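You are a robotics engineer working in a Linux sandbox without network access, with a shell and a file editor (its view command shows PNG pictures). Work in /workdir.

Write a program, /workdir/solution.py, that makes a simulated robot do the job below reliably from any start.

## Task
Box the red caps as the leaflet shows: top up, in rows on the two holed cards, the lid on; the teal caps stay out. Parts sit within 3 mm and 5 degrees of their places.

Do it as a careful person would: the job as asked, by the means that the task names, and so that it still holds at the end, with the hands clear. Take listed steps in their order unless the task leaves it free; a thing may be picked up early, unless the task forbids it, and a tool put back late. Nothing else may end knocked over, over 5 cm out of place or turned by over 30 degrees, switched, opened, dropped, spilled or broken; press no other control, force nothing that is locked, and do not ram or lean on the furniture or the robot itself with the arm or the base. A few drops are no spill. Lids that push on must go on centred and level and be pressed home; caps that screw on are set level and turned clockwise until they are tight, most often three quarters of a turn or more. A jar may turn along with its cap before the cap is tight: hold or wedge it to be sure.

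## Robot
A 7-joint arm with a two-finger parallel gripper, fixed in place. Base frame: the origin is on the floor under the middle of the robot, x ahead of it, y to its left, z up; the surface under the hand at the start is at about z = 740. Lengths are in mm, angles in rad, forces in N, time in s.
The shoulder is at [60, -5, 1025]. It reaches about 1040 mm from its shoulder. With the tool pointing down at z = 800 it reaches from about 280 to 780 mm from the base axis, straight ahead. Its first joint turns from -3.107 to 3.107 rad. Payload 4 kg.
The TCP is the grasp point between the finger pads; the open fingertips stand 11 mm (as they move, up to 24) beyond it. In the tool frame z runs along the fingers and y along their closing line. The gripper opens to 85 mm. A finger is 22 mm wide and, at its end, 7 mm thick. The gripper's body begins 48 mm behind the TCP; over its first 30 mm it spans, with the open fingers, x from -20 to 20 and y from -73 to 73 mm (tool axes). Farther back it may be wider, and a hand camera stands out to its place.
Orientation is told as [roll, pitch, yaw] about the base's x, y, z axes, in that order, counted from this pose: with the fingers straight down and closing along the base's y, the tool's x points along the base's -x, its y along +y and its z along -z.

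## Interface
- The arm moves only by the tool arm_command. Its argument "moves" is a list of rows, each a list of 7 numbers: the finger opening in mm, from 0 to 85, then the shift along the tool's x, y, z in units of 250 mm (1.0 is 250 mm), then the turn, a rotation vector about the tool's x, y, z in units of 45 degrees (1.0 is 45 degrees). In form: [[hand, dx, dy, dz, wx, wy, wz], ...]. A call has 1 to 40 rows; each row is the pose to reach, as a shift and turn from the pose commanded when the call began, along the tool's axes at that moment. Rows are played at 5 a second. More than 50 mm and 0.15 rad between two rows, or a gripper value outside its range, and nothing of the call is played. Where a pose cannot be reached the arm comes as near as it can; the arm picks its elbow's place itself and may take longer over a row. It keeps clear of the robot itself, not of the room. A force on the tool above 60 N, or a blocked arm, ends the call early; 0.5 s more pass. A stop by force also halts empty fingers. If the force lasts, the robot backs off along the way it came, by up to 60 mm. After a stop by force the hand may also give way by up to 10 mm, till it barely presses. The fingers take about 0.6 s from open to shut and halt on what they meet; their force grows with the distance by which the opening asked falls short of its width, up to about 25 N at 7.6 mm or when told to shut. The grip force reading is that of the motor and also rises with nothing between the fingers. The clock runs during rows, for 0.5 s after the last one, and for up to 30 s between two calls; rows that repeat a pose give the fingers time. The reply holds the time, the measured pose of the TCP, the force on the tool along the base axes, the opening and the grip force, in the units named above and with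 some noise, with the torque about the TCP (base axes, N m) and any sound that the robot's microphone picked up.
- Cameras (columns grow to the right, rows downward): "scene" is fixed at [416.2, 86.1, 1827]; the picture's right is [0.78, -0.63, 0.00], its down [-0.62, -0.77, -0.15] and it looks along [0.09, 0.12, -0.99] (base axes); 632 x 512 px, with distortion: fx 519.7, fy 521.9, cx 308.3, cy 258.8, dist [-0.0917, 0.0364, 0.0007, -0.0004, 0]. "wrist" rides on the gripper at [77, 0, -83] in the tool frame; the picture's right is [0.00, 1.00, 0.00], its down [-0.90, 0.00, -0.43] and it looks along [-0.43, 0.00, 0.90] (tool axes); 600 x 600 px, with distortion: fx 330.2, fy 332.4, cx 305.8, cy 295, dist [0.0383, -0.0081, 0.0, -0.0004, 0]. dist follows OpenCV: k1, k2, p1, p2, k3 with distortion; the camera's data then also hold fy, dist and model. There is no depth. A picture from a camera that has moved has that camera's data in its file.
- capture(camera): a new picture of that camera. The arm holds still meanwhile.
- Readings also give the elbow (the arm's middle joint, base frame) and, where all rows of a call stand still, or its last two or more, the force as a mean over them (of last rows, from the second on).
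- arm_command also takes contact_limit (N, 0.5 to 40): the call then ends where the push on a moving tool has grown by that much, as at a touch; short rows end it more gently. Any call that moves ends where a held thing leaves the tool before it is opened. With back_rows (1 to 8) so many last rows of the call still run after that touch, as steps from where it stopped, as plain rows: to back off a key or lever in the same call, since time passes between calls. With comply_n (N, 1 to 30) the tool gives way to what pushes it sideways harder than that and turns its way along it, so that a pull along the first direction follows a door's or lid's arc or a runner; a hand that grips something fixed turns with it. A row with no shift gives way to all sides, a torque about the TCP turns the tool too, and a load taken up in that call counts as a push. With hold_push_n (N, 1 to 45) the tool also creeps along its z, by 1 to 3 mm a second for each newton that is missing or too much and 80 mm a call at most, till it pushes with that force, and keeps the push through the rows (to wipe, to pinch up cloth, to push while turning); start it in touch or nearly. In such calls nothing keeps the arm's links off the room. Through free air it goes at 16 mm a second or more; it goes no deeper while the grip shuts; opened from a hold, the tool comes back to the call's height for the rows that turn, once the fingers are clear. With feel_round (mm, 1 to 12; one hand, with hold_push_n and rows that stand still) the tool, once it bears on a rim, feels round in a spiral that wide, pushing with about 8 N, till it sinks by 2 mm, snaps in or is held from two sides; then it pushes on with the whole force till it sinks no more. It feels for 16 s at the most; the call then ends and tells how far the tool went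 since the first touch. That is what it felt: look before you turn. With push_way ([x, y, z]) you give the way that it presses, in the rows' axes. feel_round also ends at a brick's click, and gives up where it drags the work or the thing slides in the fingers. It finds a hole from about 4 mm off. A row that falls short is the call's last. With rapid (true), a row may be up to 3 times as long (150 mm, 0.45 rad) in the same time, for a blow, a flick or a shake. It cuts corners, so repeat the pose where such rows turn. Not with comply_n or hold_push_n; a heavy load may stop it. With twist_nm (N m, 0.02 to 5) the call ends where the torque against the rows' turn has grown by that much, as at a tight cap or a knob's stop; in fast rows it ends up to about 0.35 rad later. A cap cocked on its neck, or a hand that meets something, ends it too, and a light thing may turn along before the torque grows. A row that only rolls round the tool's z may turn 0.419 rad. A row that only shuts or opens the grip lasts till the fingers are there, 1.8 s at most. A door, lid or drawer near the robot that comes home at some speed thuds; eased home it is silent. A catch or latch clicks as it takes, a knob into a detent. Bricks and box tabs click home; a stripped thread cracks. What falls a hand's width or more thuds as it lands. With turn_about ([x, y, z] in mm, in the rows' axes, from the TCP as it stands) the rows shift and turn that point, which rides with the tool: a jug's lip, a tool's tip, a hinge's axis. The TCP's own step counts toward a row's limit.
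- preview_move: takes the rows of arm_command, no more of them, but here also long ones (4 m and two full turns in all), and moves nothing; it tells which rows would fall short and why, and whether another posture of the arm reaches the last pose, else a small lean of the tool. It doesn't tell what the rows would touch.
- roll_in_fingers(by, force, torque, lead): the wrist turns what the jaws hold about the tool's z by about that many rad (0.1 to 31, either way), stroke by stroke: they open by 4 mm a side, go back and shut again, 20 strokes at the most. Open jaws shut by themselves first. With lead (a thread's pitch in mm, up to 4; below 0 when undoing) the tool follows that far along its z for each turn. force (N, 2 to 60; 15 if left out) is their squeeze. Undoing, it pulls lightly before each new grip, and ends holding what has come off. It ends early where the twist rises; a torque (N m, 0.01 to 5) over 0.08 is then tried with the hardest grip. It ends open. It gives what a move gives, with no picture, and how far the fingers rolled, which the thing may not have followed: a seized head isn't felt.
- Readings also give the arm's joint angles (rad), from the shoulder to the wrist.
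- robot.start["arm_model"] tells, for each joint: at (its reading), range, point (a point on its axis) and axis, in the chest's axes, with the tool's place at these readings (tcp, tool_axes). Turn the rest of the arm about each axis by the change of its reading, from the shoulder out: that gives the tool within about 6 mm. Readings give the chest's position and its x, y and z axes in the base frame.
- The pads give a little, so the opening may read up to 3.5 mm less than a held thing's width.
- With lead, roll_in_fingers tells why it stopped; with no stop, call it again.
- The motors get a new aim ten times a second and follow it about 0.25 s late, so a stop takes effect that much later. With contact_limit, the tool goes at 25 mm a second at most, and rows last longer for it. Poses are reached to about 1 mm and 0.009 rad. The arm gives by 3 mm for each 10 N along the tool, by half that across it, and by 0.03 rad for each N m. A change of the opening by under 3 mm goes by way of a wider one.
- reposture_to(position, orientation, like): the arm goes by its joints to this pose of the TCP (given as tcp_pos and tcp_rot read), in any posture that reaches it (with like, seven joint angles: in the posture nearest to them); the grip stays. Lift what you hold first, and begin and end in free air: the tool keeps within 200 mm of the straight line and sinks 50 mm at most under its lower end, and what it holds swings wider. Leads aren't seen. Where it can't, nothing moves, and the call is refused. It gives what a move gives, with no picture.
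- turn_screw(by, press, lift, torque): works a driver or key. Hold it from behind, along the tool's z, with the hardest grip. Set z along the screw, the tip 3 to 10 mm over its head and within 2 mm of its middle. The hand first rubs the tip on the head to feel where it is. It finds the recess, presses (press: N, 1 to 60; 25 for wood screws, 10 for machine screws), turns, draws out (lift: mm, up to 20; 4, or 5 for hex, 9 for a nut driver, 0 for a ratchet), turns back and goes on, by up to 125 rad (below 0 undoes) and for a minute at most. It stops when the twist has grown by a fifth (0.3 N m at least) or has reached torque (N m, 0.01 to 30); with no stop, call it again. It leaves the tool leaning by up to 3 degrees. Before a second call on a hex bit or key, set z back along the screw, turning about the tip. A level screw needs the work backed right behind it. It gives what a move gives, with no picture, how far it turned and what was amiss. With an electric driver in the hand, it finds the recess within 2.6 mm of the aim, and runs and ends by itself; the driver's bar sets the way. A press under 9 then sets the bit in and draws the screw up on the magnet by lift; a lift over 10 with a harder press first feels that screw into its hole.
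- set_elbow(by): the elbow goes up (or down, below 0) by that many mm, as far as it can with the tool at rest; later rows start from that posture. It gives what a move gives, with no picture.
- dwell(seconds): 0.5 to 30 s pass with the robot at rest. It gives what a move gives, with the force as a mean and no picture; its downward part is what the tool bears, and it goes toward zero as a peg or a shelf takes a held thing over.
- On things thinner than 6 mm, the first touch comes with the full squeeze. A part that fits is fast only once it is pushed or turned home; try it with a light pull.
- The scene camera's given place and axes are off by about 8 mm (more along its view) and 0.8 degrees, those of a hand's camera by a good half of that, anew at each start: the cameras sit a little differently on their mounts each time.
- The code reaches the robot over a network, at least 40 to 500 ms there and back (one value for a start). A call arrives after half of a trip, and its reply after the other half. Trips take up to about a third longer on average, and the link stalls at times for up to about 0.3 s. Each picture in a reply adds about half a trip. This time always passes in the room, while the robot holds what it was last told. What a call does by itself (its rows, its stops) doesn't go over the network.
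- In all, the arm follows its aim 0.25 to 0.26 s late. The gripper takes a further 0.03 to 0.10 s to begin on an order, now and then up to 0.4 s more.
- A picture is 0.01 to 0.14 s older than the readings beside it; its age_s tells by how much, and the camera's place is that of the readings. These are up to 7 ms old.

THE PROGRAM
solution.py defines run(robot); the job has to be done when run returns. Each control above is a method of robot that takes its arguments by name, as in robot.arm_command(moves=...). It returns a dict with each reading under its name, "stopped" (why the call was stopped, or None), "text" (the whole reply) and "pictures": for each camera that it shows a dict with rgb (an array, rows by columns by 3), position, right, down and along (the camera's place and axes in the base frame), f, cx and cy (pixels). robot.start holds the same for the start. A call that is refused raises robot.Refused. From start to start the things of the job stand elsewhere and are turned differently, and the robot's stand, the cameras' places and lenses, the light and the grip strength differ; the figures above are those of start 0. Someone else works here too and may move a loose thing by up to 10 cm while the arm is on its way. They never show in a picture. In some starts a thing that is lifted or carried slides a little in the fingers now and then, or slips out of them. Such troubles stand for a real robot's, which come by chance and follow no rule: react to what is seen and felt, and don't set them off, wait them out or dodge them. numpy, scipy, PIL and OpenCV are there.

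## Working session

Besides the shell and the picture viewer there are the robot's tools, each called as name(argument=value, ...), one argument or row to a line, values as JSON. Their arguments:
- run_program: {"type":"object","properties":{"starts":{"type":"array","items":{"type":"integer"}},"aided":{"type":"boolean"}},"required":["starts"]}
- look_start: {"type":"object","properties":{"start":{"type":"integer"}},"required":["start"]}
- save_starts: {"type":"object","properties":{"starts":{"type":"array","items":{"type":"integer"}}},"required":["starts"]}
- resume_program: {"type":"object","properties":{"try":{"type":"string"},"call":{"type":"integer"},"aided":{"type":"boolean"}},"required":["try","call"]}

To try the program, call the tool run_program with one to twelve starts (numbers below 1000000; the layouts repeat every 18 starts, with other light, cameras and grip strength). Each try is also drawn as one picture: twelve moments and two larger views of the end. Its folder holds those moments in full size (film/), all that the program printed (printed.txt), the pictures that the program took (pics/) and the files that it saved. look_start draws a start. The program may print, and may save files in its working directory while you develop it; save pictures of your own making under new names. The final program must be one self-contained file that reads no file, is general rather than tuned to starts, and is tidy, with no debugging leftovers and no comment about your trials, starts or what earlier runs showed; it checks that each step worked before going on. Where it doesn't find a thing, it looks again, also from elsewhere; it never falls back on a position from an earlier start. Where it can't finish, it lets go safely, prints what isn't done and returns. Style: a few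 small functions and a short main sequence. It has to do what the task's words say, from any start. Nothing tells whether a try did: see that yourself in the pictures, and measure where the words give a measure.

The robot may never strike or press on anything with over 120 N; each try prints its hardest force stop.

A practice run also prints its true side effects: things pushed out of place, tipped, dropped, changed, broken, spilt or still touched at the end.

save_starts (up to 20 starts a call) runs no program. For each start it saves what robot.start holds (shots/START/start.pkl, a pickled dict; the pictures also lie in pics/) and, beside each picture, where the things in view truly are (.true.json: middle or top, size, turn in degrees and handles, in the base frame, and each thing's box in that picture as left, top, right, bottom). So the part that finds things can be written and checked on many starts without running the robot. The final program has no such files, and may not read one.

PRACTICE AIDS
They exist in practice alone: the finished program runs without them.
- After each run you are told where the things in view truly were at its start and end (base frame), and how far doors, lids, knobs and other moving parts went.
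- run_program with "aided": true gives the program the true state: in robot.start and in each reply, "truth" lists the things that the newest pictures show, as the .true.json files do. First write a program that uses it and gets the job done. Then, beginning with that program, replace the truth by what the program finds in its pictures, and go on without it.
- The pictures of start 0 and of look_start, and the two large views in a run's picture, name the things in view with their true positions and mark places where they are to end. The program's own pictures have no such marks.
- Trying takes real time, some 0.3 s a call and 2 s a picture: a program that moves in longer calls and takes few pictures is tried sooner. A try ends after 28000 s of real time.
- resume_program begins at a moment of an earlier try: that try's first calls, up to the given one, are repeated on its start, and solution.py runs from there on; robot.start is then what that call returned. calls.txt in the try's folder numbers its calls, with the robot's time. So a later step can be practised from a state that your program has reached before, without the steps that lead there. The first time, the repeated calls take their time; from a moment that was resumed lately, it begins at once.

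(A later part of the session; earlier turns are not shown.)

View /workdir/v/a.png

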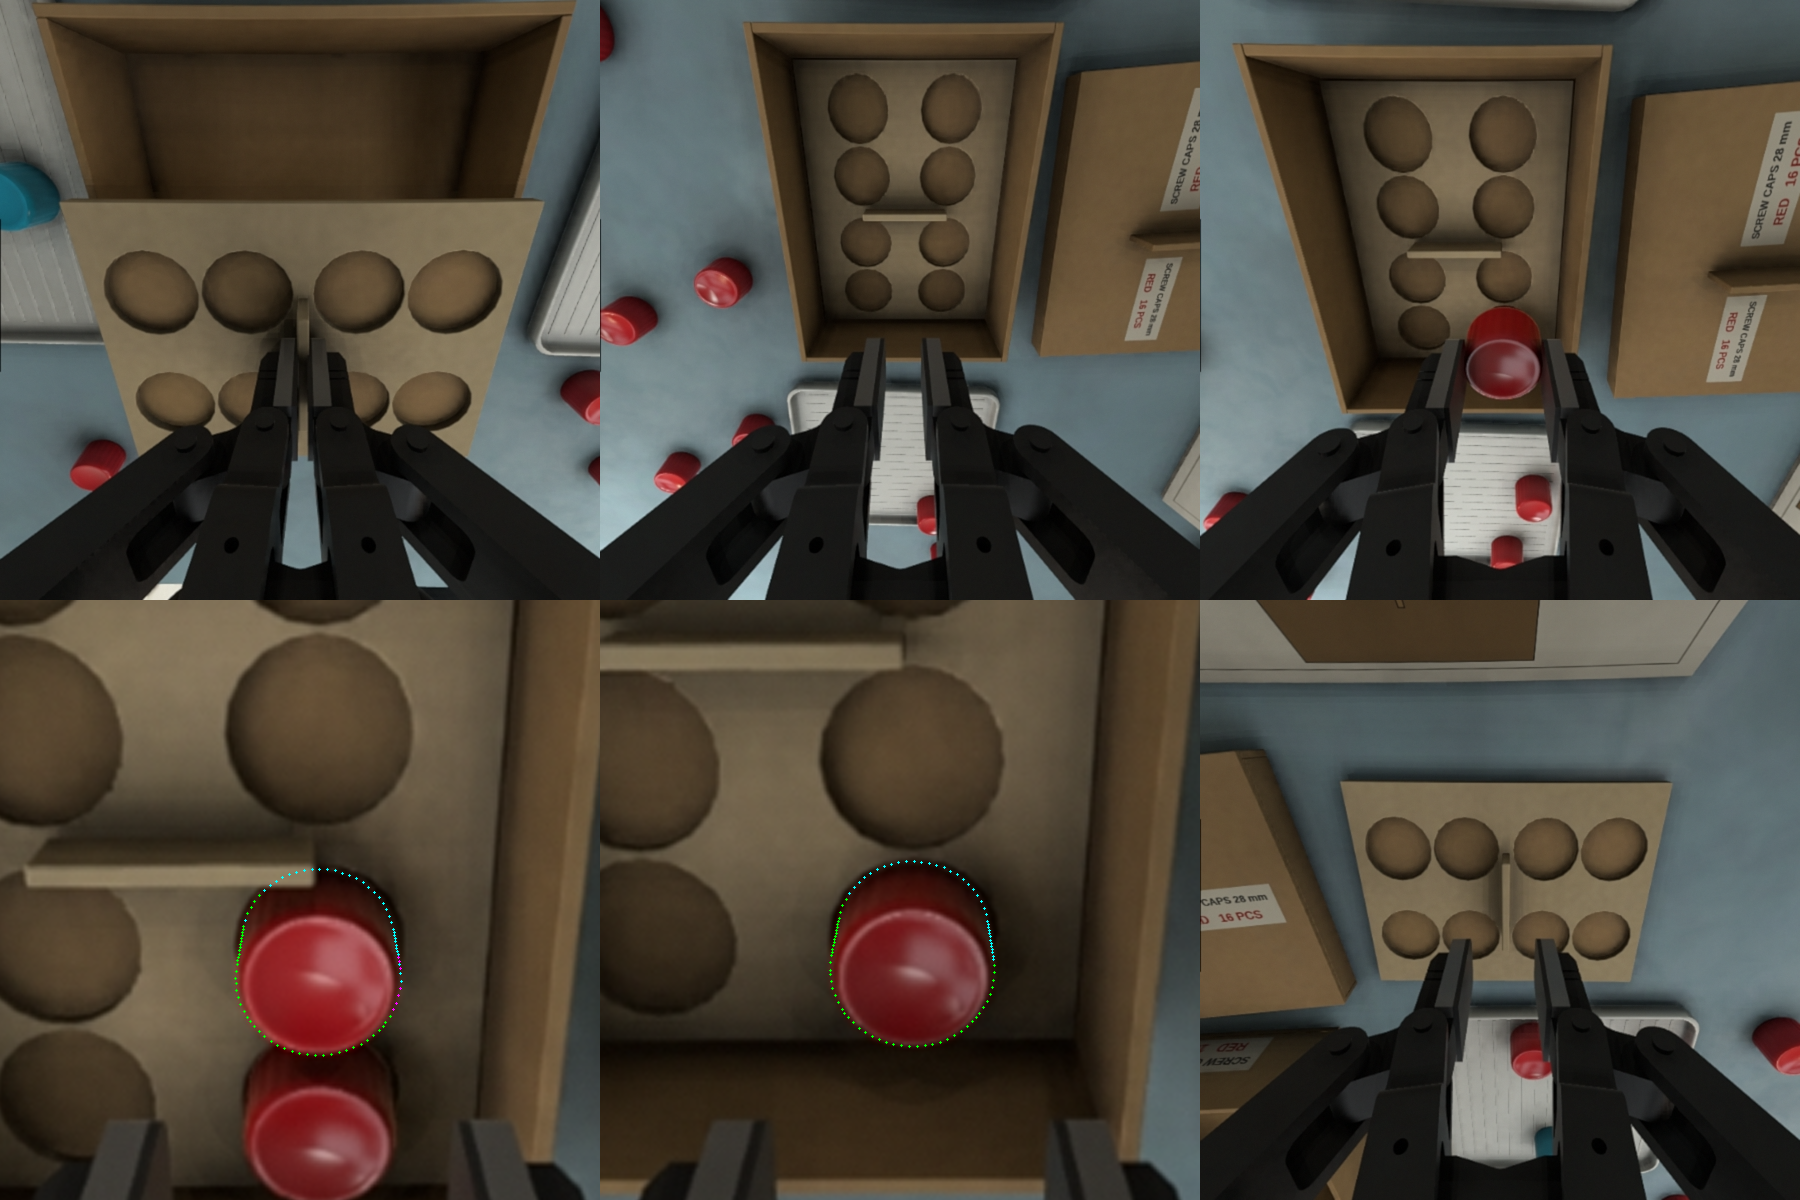

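```bash
cd /workdir && cat src/1_parts.py src/2_vision.py
```

```text
"""Boxes the red caps: card, two rows of caps, card, two rows of caps, lid.

Things are measured by fitting their edges in the hand camera's pictures.
Lengths are in mm, angles in rad, poses in the base frame.
"""
from collections import namedtuple

import cv2
import numpy as np
from scipy.spatial.transform import Rotation

UP = np.array([0.0, 0.0, 1.0])
DOWN_AXES = np.diag([-1.0, 1.0, -1.0])
RED, BROWN, LIGHT = range(3)            # picture channels in which edges are sought

# The robot.
SHOULDER = np.array([60.0, 0.0, 1025.0])
WRIST_TO_TCP = 309.0
CAMERA_AT = np.array([77.0, 0.0, -83.3])
CAMERA_AXES = np.array([[0, 1, 0], [-0.903, 0, -0.4296], [-0.4296, 0, 0.903]]).T
WORKSPACE = np.array([[200.0, -700.0], [980.0, 900.0]])
NOMINAL_TABLE = 740.0

# The parts. Each has its origin in the middle of its underside and x along its length.
CAP_RADIUS, CAP_HEIGHT = 15.25, 21.0
CARD_FACE, HOLE_FLOOR, HOLE_RADIUS = 6.0, 3.0, 16.7
HOLE_XS, HOLE_Y = (-55.5, -20.5, 20.5, 55.5), 26.0
WALL, RIM = 3.5, 54.0
OPENING = (80.0, 61.0)
LID_FACE = 19.0
FIN_HEIGHT = 17.0
TRAY_FLOOR = 4.0


class Trouble(Exception):
    """The job cannot go on."""


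# ---------------------------------------------------------------- geometry

def turn(vector):
    return Rotation.from_rotvec(vector).as_matrix()


def rotvec(matrix):
    return Rotation.from_matrix(matrix).as_rotvec()


def unit(v):
    return v / (np.linalg.norm(v, axis=-1, keepdims=True) + 1e-12)


def wrap(angle):
    return (angle + np.pi) % (2 * np.pi) - np.pi


def bearing(v):
    return np.arctan2(v[1], v[0])


def apart(a, b):
    """The distance of two points as seen from above."""
    return np.hypot(a[0] - b[0], a[1] - b[1])


class Pose(namedtuple("Pose", "p R")):
    def __matmul__(self, other):
        return Pose(self.p + self.R @ other.p, self.R @ other.R)

    def inverse(self):
        return Pose(-self.R.T @ self.p, self.R.T)

    def points(self, local):
        return self.p + np.asarray(local, float) @ self.R.T

    def shifted(self, by):
        return Pose(self.p + by, self.R)

    def tilt(self):
        return np.arccos(np.clip(self.R[2, 2], -1, 1))


def flat(p, yaw=0.0):
    return Pose(np.array(p, float), turn(yaw * UP))


def hand_axes(heading, lean=0.0):
    """Tool axes with the camera on the heading's side and the fingers leaning that way."""
    return turn((heading + np.pi) * UP) @ turn([0, lean, 0]) @ DOWN_AXES


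def heading_of(R):
    return bearing(R[:, 1]) + np.pi / 2


def rectangle(a, b, z, x=0.0):
    return np.array([[x + a, -b, z], [x + a, b, z], [x - a, b, z], [x - a, -b, z]], float)


def circle(r, z, x=0.0, y=0.0, n=32):
    t = np.arange(n) * 2 * np.pi / n
    return np.c_[x + r * np.cos(t), y + r * np.sin(t), np.full(n, z)]


def block(a, b, height):
    return np.vstack([rectangle(a, b, 0), rectangle(a, b, height)])


def along_loop(loop, spacing):
    """Points spread evenly along a closed polygon, and its direction at each."""
    steps = np.roll(loop, -1, 0) - loop
    lengths = np.linalg.norm(steps, axis=1)
    ends = np.cumsum(lengths)
    s = np.arange(spacing / 2, ends[-1], spacing)
    i = np.searchsorted(ends, s)
    return loop[i] + steps[i] * (1 - (ends[i] - s) / lengths[i])[:, None], unit(steps[i])


# A shape has a convex body, whose outline shows in one channel, and loops drawn on its
# top. Seen from above, a loop has its lighter side on the left.
Shape = namedtuple("Shape", "name body channel loops top")
HOLES = [(x, y) for y in (-HOLE_Y, HOLE_Y) for x in HOLE_XS]
CAP = Shape("cap", np.vstack([circle(15.2, 0), circle(15.2, 18.5), circle(14.7, 19.9),
                              circle(13.4, 20.7)]), RED, [], CAP_HEIGHT)
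CARD = Shape("card", block(78, 59, CARD_FACE), BROWN,
             [circle(HOLE_RADIUS, CARD_FACE, x, y)[::-1] for x, y in HOLES], CARD_FACE)
CARTON = Shape("carton", block(83.5, 64.5, RIM), BROWN, [rectangle(*OPENING, RIM)[::-1]], RIM)
LID = Shape("lid", block(88.4, 69.3, LID_FACE), BROWN,
            [rectangle(31, 11, LID_FACE, x) for x in (-46, 46)], LID_FACE)
TRAY = Shape("tray", block(89, 89, 12), BROWN, [rectangle(89, 89, 12)], 12.0)


class Thing:
    def __init__(self, shape, pose):
        self.shape, self.pose = shape, pose

    def body(self):
        return self.pose.points(self.shape.body)

    def middle(self):
        return self.pose.points([0, 0, self.shape.top / 2])


def fingertip(gap):
    """How far the fingertips stand beyond the TCP at this opening."""
    return np.sqrt(57.5 ** 2 - (gap / 2 - 5.7) ** 2) - 33.2


def hand_blocks(gap):
    """The gripper as convex blocks in the tool frame."""
    g, t = gap / 2, fingertip(gap)
    profiles = [(11, [(g, t), (g + 7.5, t), (g + 7.5, t - 38), (g, t - 38)]),
                (8, [(g + 7, t - 6), (g + 12, t - 10), (g + 15, t - 38), (g + 7, t - 38)]),
                (8, [(g + 15, t - 37), (g + 31, t - 46), (68, -70), (g + 15, -70)]),
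                (19, [(g + 1, t - 44), (g + 13, t - 44), (24, -72), (6, -72)]),
                (20, [(0, -56), (30, -56), (40, -75), (0, -75)])]
    return [np.array([(x, side * y, z) for x in (-half, half) for y, z in profile], float)
            for half, profile in profiles for side in (-1, 1)]


# ---------------------------------------------------------------- pictures

class View:
    """A picture of the hand camera. `mount` is the camera's error on its mount."""

    def __init__(self, picture, tcp, gap, mount):
        axes = np.array([picture["right"], picture["down"], picture["along"]]).T
        axes = Rotation.from_matrix(axes).as_matrix()
        self.given = Pose(tcp + axes @ CAMERA_AXES.T @ CAMERA_AT, axes)
        self.hand = Pose(tcp, Rotation.from_matrix(axes @ CAMERA_AXES.T).as_matrix())
        self.mount = mount
        self.focal = np.array([picture["f"], picture.get("fy", picture["f"])])
        self.centre = np.array([picture["cx"], picture["cy"]])
        self.dist = np.array(picture.get("dist", np.zeros(5)), float)
        self.rgb = picture["rgb"].astype(np.float32)
        r, g, b = cv2.split(self.rgb)
        self.channels = np.dstack([r - g, r - b, (r + g + b) / 3])
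        r, g, b = cv2.split(cv2.GaussianBlur(self.rgb, (0, 0), 0.8))
        self.red = (r - g > 0.42 * (r + 10)) & (r - b > 0.38 * (r + 10)) & (g - b < 0.25 * r)
        self.teal = (b - r > 0.45 * (b + 10)) & (g - r > 0.38 * (g + 10))
        self.free = np.zeros(r.shape, bool)
        self.free[4:-4, 4:-4] = True
        for corners in hand_blocks(gap):
            self.free &= ~self.covered(self.hand.points(corners), 9)

    @property
    def camera(self):
        return self.given @ Pose(self.mount[:3], turn(self.mount[3:]))

    def project(self, points):
        q = self.camera.inverse().points(points)
        x, y = np.moveaxis(np.clip(q[..., :2] / np.maximum(q[..., 2:], 1), -1.6, 1.6), -1, 0)
        k1, k2, p1, p2, k3 = self.dist
        rr = x * x + y * y
        k = 1 + rr * (k1 + rr * (k2 + rr * k3))
        bent = np.stack([x * k + 2 * p1 * x * y + p2 * (rr + 2 * x * x),
                         y * k + 2 * p2 * x * y + p1 * (rr + 2 * y * y)], -1)
        return bent * self.focal + self.centre

    def on_plane(self, pixel, z):
        lens = np.array([[self.focal[0], 0, self.centre[0]], [0, self.focal[1], self.centre[1]], [0, 0, 1]])
        xy = cv2.undistortPoints(np.array([[pixel]], float), lens, self.dist).ravel()
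        camera = self.camera
        ray = camera.R @ [xy[0], xy[1], 1]
        return camera.p + ray * (z - camera.p[2]) / min(ray[2], -1e-3)

    def covered(self, corners, margin=0):
        """The pixels that a convex body covers."""
        mask = np.zeros(self.rgb.shape[:2], np.uint8)
        cv2.fillConvexPoly(mask, cv2.convexHull(np.round(self.project(corners)).astype(np.int32)), 1)
        return grown(mask, margin)

    def outline(self, corners):
        """Those corners of a convex body that make its outline."""
        q = self.camera.inverse().points(corners)
        xy = (q[:, :2] / np.maximum(q[:, 2:], 1)).astype(np.float32)
        return corners[cv2.convexHull(xy, clockwise=True, returnPoints=False).ravel()]


def grown(mask, margin):
    kernel = np.ones((2 * abs(margin) + 1,) * 2, np.uint8)
    return (cv2.dilate if margin > 0 else cv2.erode)(mask.astype(np.uint8), kernel) > 0


def sample(image, pixels, mode=cv2.INTER_LINEAR):
    return cv2.remap(image, pixels[..., 0].astype(np.float32), pixels[..., 1].astype(np.float32), mode)


Edges = namedtuple("Edges", "points slopes misses found on_loop")


def match_edges(view, thing, reach, mask=None, outline=True):
    """Seeks the thing's edges up to `reach` pixels from where its pose puts them."""
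    spacing = 1.5 if thing.shape is CAP else 4.0
    parts = [(thing.pose.points(loop), LIGHT) for loop in thing.shape.loops]
    if outline:
        parts.append((view.outline(thing.body()), thing.shape.channel))
    runs = [along_loop(loop, spacing) for loop, _ in parts]
    points, ways = (np.vstack(column) for column in zip(*runs))
    channel = np.concatenate([np.full(len(run[0]), c) for run, (_, c) in zip(runs, parts)])
    pixels = view.project(points)
    usable = view.free if mask is None else view.free & mask
    seen = sample(usable.astype(np.uint8), pixels[None], cv2.INTER_NEAREST)[0] > 0
    points, ways, channel, pixels = points[seen], ways[seen], channel[seen], pixels[seen]
    if not len(points):
        return Edges(points, points, np.zeros(0), np.zeros(0, bool), np.zeros(0, bool))
    jacobian = (view.project(points[:, None] + 0.1 * np.eye(3)) - pixels[:, None]) / 0.1
    tangent = unit(np.einsum("nk,nkj->nj", ways, jacobian))
    normal = np.c_[-tangent[:, 1], tangent[:, 0]]
    steps = np.arange(-reach - 1.5, reach + 1.6, 0.5)
    lines = pixels[:, None] + normal[:, None] * steps[:, None]
    rows = np.arange(len(points))
    profile = sum(sample(view.channels, lines + k * tangent[:, None], cv2.INTER_CUBIC)
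                  for k in (-1, 0, 1))[rows, :, channel] / 3
    fall, steps = profile[:, :-4] - profile[:, 4:], steps[2:-2]
    best = (fall * (1 - 0.4 * (steps / (reach + 1)) ** 2))[:, 1:-1].argmax(1) + 1
    a, b, c = (fall[rows, best + k] for k in (-1, 0, 1))
    peak = np.clip(0.25 * (a - c) / np.minimum(a - 2 * b + c, -1e-6), -1, 1)
    found = (b > np.where(channel == RED, 18, 6)) & (np.abs(peak) < 0.6)
    return Edges(points, np.einsum("nkj,nj->nk", jacobian, normal), steps[best] + peak, found, channel == LIGHT)


def fit(things, views, slack, reaches=(8, 4, 2, 2), axes=np.eye(3), calibrate=False, **where):
    """Moves the things, and with `calibrate` the camera's mount, till their edges match.

    `slack` is how far a thing may be off, as three shifts and three turns along `axes`.
    """
    size = 6 * len(things) + 6
    basis = np.kron(np.eye(2), axes)
    prior = np.r_[np.tile(slack, len(things)), np.repeat([5, 0.01] if calibrate else [1e-6, 1e-8], 3)] ** -2.0
    moved = np.zeros(size)
    for reach in reaches:
        terms = []
        for i, thing in enumerate(things):
            for view in views:
                e = match_edges(view, thing, reach, **where)
                points, slopes, camera = e.points[e.found], e.slopes[e.found], view.camera
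                rows = np.hstack([np.c_[slopes, np.cross(points - thing.pose.p, slopes)] @ basis,
                                  -slopes @ camera.R, -np.cross(points - camera.p, slopes) @ camera.R])
                terms.append((np.r_[6 * i:6 * i + 6, size - 6:size], rows, e.misses[e.found]))
        step = np.zeros(size)
        for scale in np.geomspace(reach, max(reach / 5, 0.4), 6):
            lhs, rhs = np.diag(prior), -prior * moved
            for index, rows, misses in terms:
                weighted = rows.T / (1 + ((rows @ step[index] - misses) / scale) ** 2) ** 2
                lhs[np.ix_(index, index)] += weighted @ rows
                rhs[index] += weighted @ misses
            step = np.linalg.solve(lhs, rhs)
        moved += step
        for i, thing in enumerate(things):
            change = basis @ step[6 * i:6 * i + 6]
            thing.pose = Pose(thing.pose.p + change[:3], turn(change[3:]) @ thing.pose.R)
        if calibrate:
            views[0].mount += step[-6:]


def agreement(thing, views, **where):
    """The share of the thing's edges in view that lie where its pose puts them."""
    edges = [match_edges(view, thing, 2, **where) for view in views]
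    good = np.concatenate([e.found & (np.abs(e.misses) < 1.0) for e in edges])
    on_loop = np.concatenate([e.on_loop for e in edges])
    if len(good) < 15 or (thing.shape.loops and on_loop.sum() < 10):
        return 0.0
    return min(good.mean(), good[on_loop].mean()) if thing.shape.loops else good.mean()


def cap_spots(view, colour, z):
    """The places, at height z, of the patches of a colour that are as wide as a cap."""
    contours, _ = cv2.findContours(colour.astype(np.uint8), cv2.RETR_CCOMP, cv2.CHAIN_APPROX_SIMPLE)
    solid = colour.astype(np.uint8)
    cv2.drawContours(solid, [c for c in contours if cv2.contourArea(c) < 400], -1, 1, -1)
    depth = cv2.GaussianBlur(cv2.distanceTransform(solid, cv2.DIST_L2, 5), (0, 0), 1.5)
    peaks = np.argwhere((depth >= cv2.dilate(depth, np.ones((7, 7)))) & (depth > 3) & view.free)
    spots = []
    for row, column in sorted(peaks, key=lambda rc: -depth[rc[0], rc[1]]):
        spot = view.on_plane((column, row), z)
        radius = (depth[row, column] + 1) * view.camera.inverse().points(spot)[2] / view.focal[0]
        within = np.all(spot[:2] > WORKSPACE[0]) and np.all(spot[:2] < WORKSPACE[1])
        if within and 8.5 < radius < 24 and all(apart(spot, s) > 22 for s in spots):
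            spots.append(spot)
    return spots


def edge_map(views, z, cell):
    """The direction of the brown and the light edges, as seen from above on the plane z."""
    x, y = np.meshgrid(*(np.arange(lo, hi, cell) for lo, hi in WORKSPACE.T))
    field, count = np.zeros(x.shape + (2, 2), np.float32), np.zeros(x.shape, np.float32)
    for view in views:
        pixels = view.project(np.dstack([x, y, np.full(x.shape, z)]))
        image = cv2.GaussianBlur(sample(view.channels, pixels)[..., 1:], (0, 0), 0.7)
        seen = grown(sample(view.free.astype(np.uint8), pixels, cv2.INTER_NEAREST), -2)
        slope = np.stack(np.gradient(image, axis=(1, 0)), -1)
        field += seen[..., None, None] * slope / (np.linalg.norm(slope, axis=-1, keepdims=True) + 4)
        count += seen
    return field.reshape(x.shape + (4,)) / np.maximum(count, 1)[..., None]


def search(shape, views, z, tries=8, cell=2.5, half=52):
    """All things of a shape that the views show lying at height z, the surest first."""
    field = np.pad(edge_map(views, z + shape.top, cell), ((half, half), (half, half), (0, 0)))
    yaws, scores = np.radians(np.arange(0, 180, 3)), []
    for yaw in yaws:
        pattern = np.zeros((2 * half + 1, 2 * half + 1, 4), np.float32)
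        for k, loops in ((0, [shape.body[-4:]]), (2, shape.loops)):
            points, ways = (np.vstack(c) @ turn(yaw * UP).T for c in zip(*(along_loop(p, cell) for p in loops)))
            column, row = (np.round(points[:, :2] / cell).astype(int) + half).T
            pattern[row, column, k:k + 2] = np.c_[-ways[:, 1], ways[:, 0]] / len(points)
        scores.append(cv2.matchTemplate(field, pattern, cv2.TM_CCORR))
    best, best_yaw = np.max(scores, 0), yaws[np.argmax(scores, 0)]
    found = []
    for _ in range(tries):
        row, column = np.unravel_index(best.argmax(), best.shape)
        cv2.circle(best, (int(column), int(row)), int(40 / cell), -1, -1)
        thing = Thing(shape, flat([*(WORKSPACE[0] + cell * np.array([column, row])), z], best_yaw[row, column]))
        fit([thing], views, LYING, (5, 3, 2))
        found.append((agreement(thing, views), thing))
    kept = []
    for score, thing in sorted(found, key=lambda item: -item[0]):
        if score > 0.5 and all(apart(thing.pose.p, other.pose.p) > 80 for other in kept):
            kept.append(thing)
    return kept


LYING = (20, 20, 0.5, 1e-4, 1e-4, 0.2)
STANDING = (20, 20, 3, 1e-4, 1e-4, 1e-4)
```

```bash
cd /workdir && cat src/3_arm.py
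```

```text
# ---------------------------------------------------------------- the arm

class Arm:
    """Moves the tool to poses in the base frame and keeps the newest readings."""

    def __init__(self, robot):
        self.robot = robot
        self.mount = np.zeros(6)
        self.gap = 85.0
        self.read(robot.start)
        self.aim = self.pose

    def read(self, reply):
        axes = Rotation.from_euler("xyz", reply["tcp_rot"]).as_matrix() @ DOWN_AXES
        self.pose = Pose(np.array(reply["tcp_pos"], float), axes)
        self.width = reply["finger_gap"]
        self.joints = reply["joint angles"]

    def play(self, poses, **options):
        """Runs through the poses. False if something ended that early."""
        for first in range(0, len(poses), 22):
            part = poses[first:first + 22]
            steps = [self.aim.inverse() @ pose for pose in part]
            rows = [[self.gap, *(s.p / 250).tolist(), *(rotvec(s.R) * 4 / np.pi).tolist()] for s in steps]
            reply = self.robot.arm_command(moves=rows, **options)
            self.read(reply)
            self.aim = part[-1]
            miss = self.aim.inverse() @ self.pose
            if reply["stopped"] or np.linalg.norm(miss.p) > 8 or np.linalg.norm(rotvec(miss.R)) > 0.03:
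                self.aim = self.pose
                return False
        return True

    def move(self, *goals, step=45.0, rest=2, **options):
        """Goes straight from goal to goal, turning the way that the last joint allows."""
        poses, start = [], self.aim
        for goal in goals:
            poses += between(start, goal, step) + [goal] * rest
            start = goal
        return self.play(poses, **options)

    def travel(self, goal, level):
        """Goes up to the level, across, and down to the goal."""
        over = [pose.shifted(max(level - pose.p[2], 0) * UP) for pose in (self.aim, goal)]
        goals = [pose for pose, end in zip(over, (self.aim, goal)) if pose.p[2] > end.p[2] + 1]
        return self.move(*goals, goal)

    def settle(self, goal, within=0.45):
        """Makes up for the joints' friction till the measured pose is over the goal."""
        for _ in range(7):
            shift, twist = goal.p - self.pose.p, rotvec(goal.R @ self.pose.R.T)
            if np.hypot(*shift[:2]) < within and abs(shift[2]) < 1 and np.linalg.norm(twist) < within / 90:
                break
            if not self.move(Pose(self.aim.p + 0.8 * shift, turn(0.7 * twist) @ self.aim.R), contact_limit=4):
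                break

    def lower(self, by, force=4, step=5.0):
        """Goes down till it touches something. True if it went all the way."""
        return self.move(self.aim.shifted(-by * UP), step=step, rest=1, contact_limit=force)

    def rise(self, by):
        return self.move(self.aim.shifted(by * UP), step=25)

    def grip(self, gap):
        self.gap = float(gap)
        self.play([self.aim] * 3)

    def unwind(self, goal):
        """Goes by the joints to the goal, with the elbow up and the wrist in mid range."""
        way = bearing(goal.p - SHOULDER)
        like = [way, 0.3, 0, 1.5, 0, 1.1, wrap(heading_of(goal.R) - way)]
        angles = Rotation.from_matrix(goal.R @ DOWN_AXES).as_euler("xyz")
        self.read(self.robot.reposture_to(position=goal.p.tolist(), orientation=angles.tolist(),
                                          like=[float(q) for q in like]))
        self.aim = self.pose

    def look(self):
        picture = self.robot.capture(camera="wrist")["pictures"]["wrist"]
        return View(picture, self.pose.p, self.width, self.mount)


def between(start, goal, step):
    """Poses from start to goal. The camera never swings through the robot's side."""
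    a, b = (bearing(pose.p - SHOULDER) + wrap(heading_of(pose.R) - bearing(pose.p - SHOULDER))
            for pose in (start, goal))
    base = turn(-a * UP) @ start.R
    tip = rotvec(turn(-b * UP) @ goal.R @ base.T)
    n = int(max(np.linalg.norm(goal.p - start.p) / step, np.hypot(b - a, np.linalg.norm(tip)) / 0.11)) + 1
    return [Pose(start.p + t * (goal.p - start.p), turn((a + t * (b - a)) * UP) @ turn(t * tip) @ base)
            for t in np.arange(1, n + 1) / n]


def reachable(hand, limit=720.0):
    """Whether the arm reaches this pose and the same pose a hand's width higher."""
    wrist = hand.p - WRIST_TO_TCP * hand.R[:, 2] - SHOULDER
    within = max(np.linalg.norm(wrist), np.linalg.norm(wrist + 90 * UP)) < limit
    return within and abs(wrap(heading_of(hand.R) - bearing(hand.p - SHOULDER))) < 2.3


def camera_pose(place, heading, lean):
    """The tool pose that puts the camera at this place."""
    axes = hand_axes(heading, lean)
    return Pose(np.array(place, float) - axes @ CAMERA_AT, axes)


def facing(heading, place):
    """Of a heading and its opposite, the one that points away from the robot at this place."""
    return heading if np.cos(heading - bearing(place - SHOULDER)) > 0 else heading + np.pi


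# ---------------------------------------------------------------- grasps

CAP_GAP, FIN_GAP = 42.0, 24.0


def hand_points(gap):
    """Points all over the gripper and its camera."""
    blocks = hand_blocks(gap) + [block(24, 24, 30) + CAMERA_AT - 22 * UP]
    t = np.linspace(0, 1, 7)[:, None, None, None]
    return np.unique(np.vstack([(b * t + b[:, None] * (1 - t)).reshape(-1, 3) for b in blocks]).round(), axis=0)


def distance_to(thing, points):
    """The least distance from the points to a thing that they come down on from above."""
    x, y, z = thing.pose.inverse().points(points).T
    if thing.shape is CAP:
        return np.maximum(np.hypot(x, y) - CAP_RADIUS, np.abs(z - CAP_HEIGHT / 2) - CAP_HEIGHT / 2).min()
    a, b, top = thing.shape.body.max(0)
    side = np.maximum(np.abs(x) - a, np.abs(y) - b)
    if thing.shape is CARTON or thing.shape is TRAY:
        return np.maximum(np.maximum(side, -side - (WALL if thing.shape is CARTON else 8)), z - top).min()
    fin = np.maximum(np.maximum(np.abs(x) - 2, np.abs(y) - 26), z - top - FIN_HEIGHT)
    return np.minimum(np.maximum(side, z - top), fin).min()


def room_for(hand, points, others):
    points = hand.points(points)
    return min([10.0] + [distance_to(t, points) for t in others if apart(t.pose.p, hand.p) < 260])


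def cap_grasp(cap, heading, lean):
    axes = hand_axes(heading, lean)
    return Pose(cap.middle() + 6 * UP - axes[:, 2] * (fingertip(2 * CAP_RADIUS) - 4.5), axes)


def best_cap_grasp(cap, others, liked):
    """The grasp with room for the fingers and the least lean, and its cost."""
    points, options = hand_points(CAP_GAP), []
    for heading in liked + np.radians(np.arange(0, 360, 15)):
        for lean in np.radians([0, *range(10, 56, 4)]):
            hand = cap_grasp(cap, heading, lean)
            if reachable(hand):
                room = min(room_for(hand, points, others), 5)
                options.append((5 - room + 5 * (room < 1) + (lean > 0) * 4 + 5 * lean
                                + 0.2 * abs(wrap(heading - liked)), hand))
                break
    return min(options, key=lambda option: option[0], default=(np.inf, None))


def fin_grasp(thing):
    """The grasp on the fin of a card or the lid that leans no more than the reach needs."""
    heading = facing(bearing(thing.pose.R[:, 1]), thing.pose.p)
    for limit in (715, 728):
        for lean in np.radians(np.arange(0, 50, 2)):
            for way in (heading, heading + np.pi):
                axes = hand_axes(way, lean)
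                ahead = turn(way * UP)[:, 0]
                tip = thing.pose.points([0, 0, thing.shape.top + 3]) + np.sin(lean) * (11 * UP + 10 * ahead)
                hand = Pose(tip - axes[:, 2] * fingertip(WALL), axes)
                if reachable(hand, limit):
                    return hand
    raise Trouble(f"the {thing.shape.name} is out of reach")


def lean_of(hand):
    return np.arcsin(hand.R[2, 0])
```

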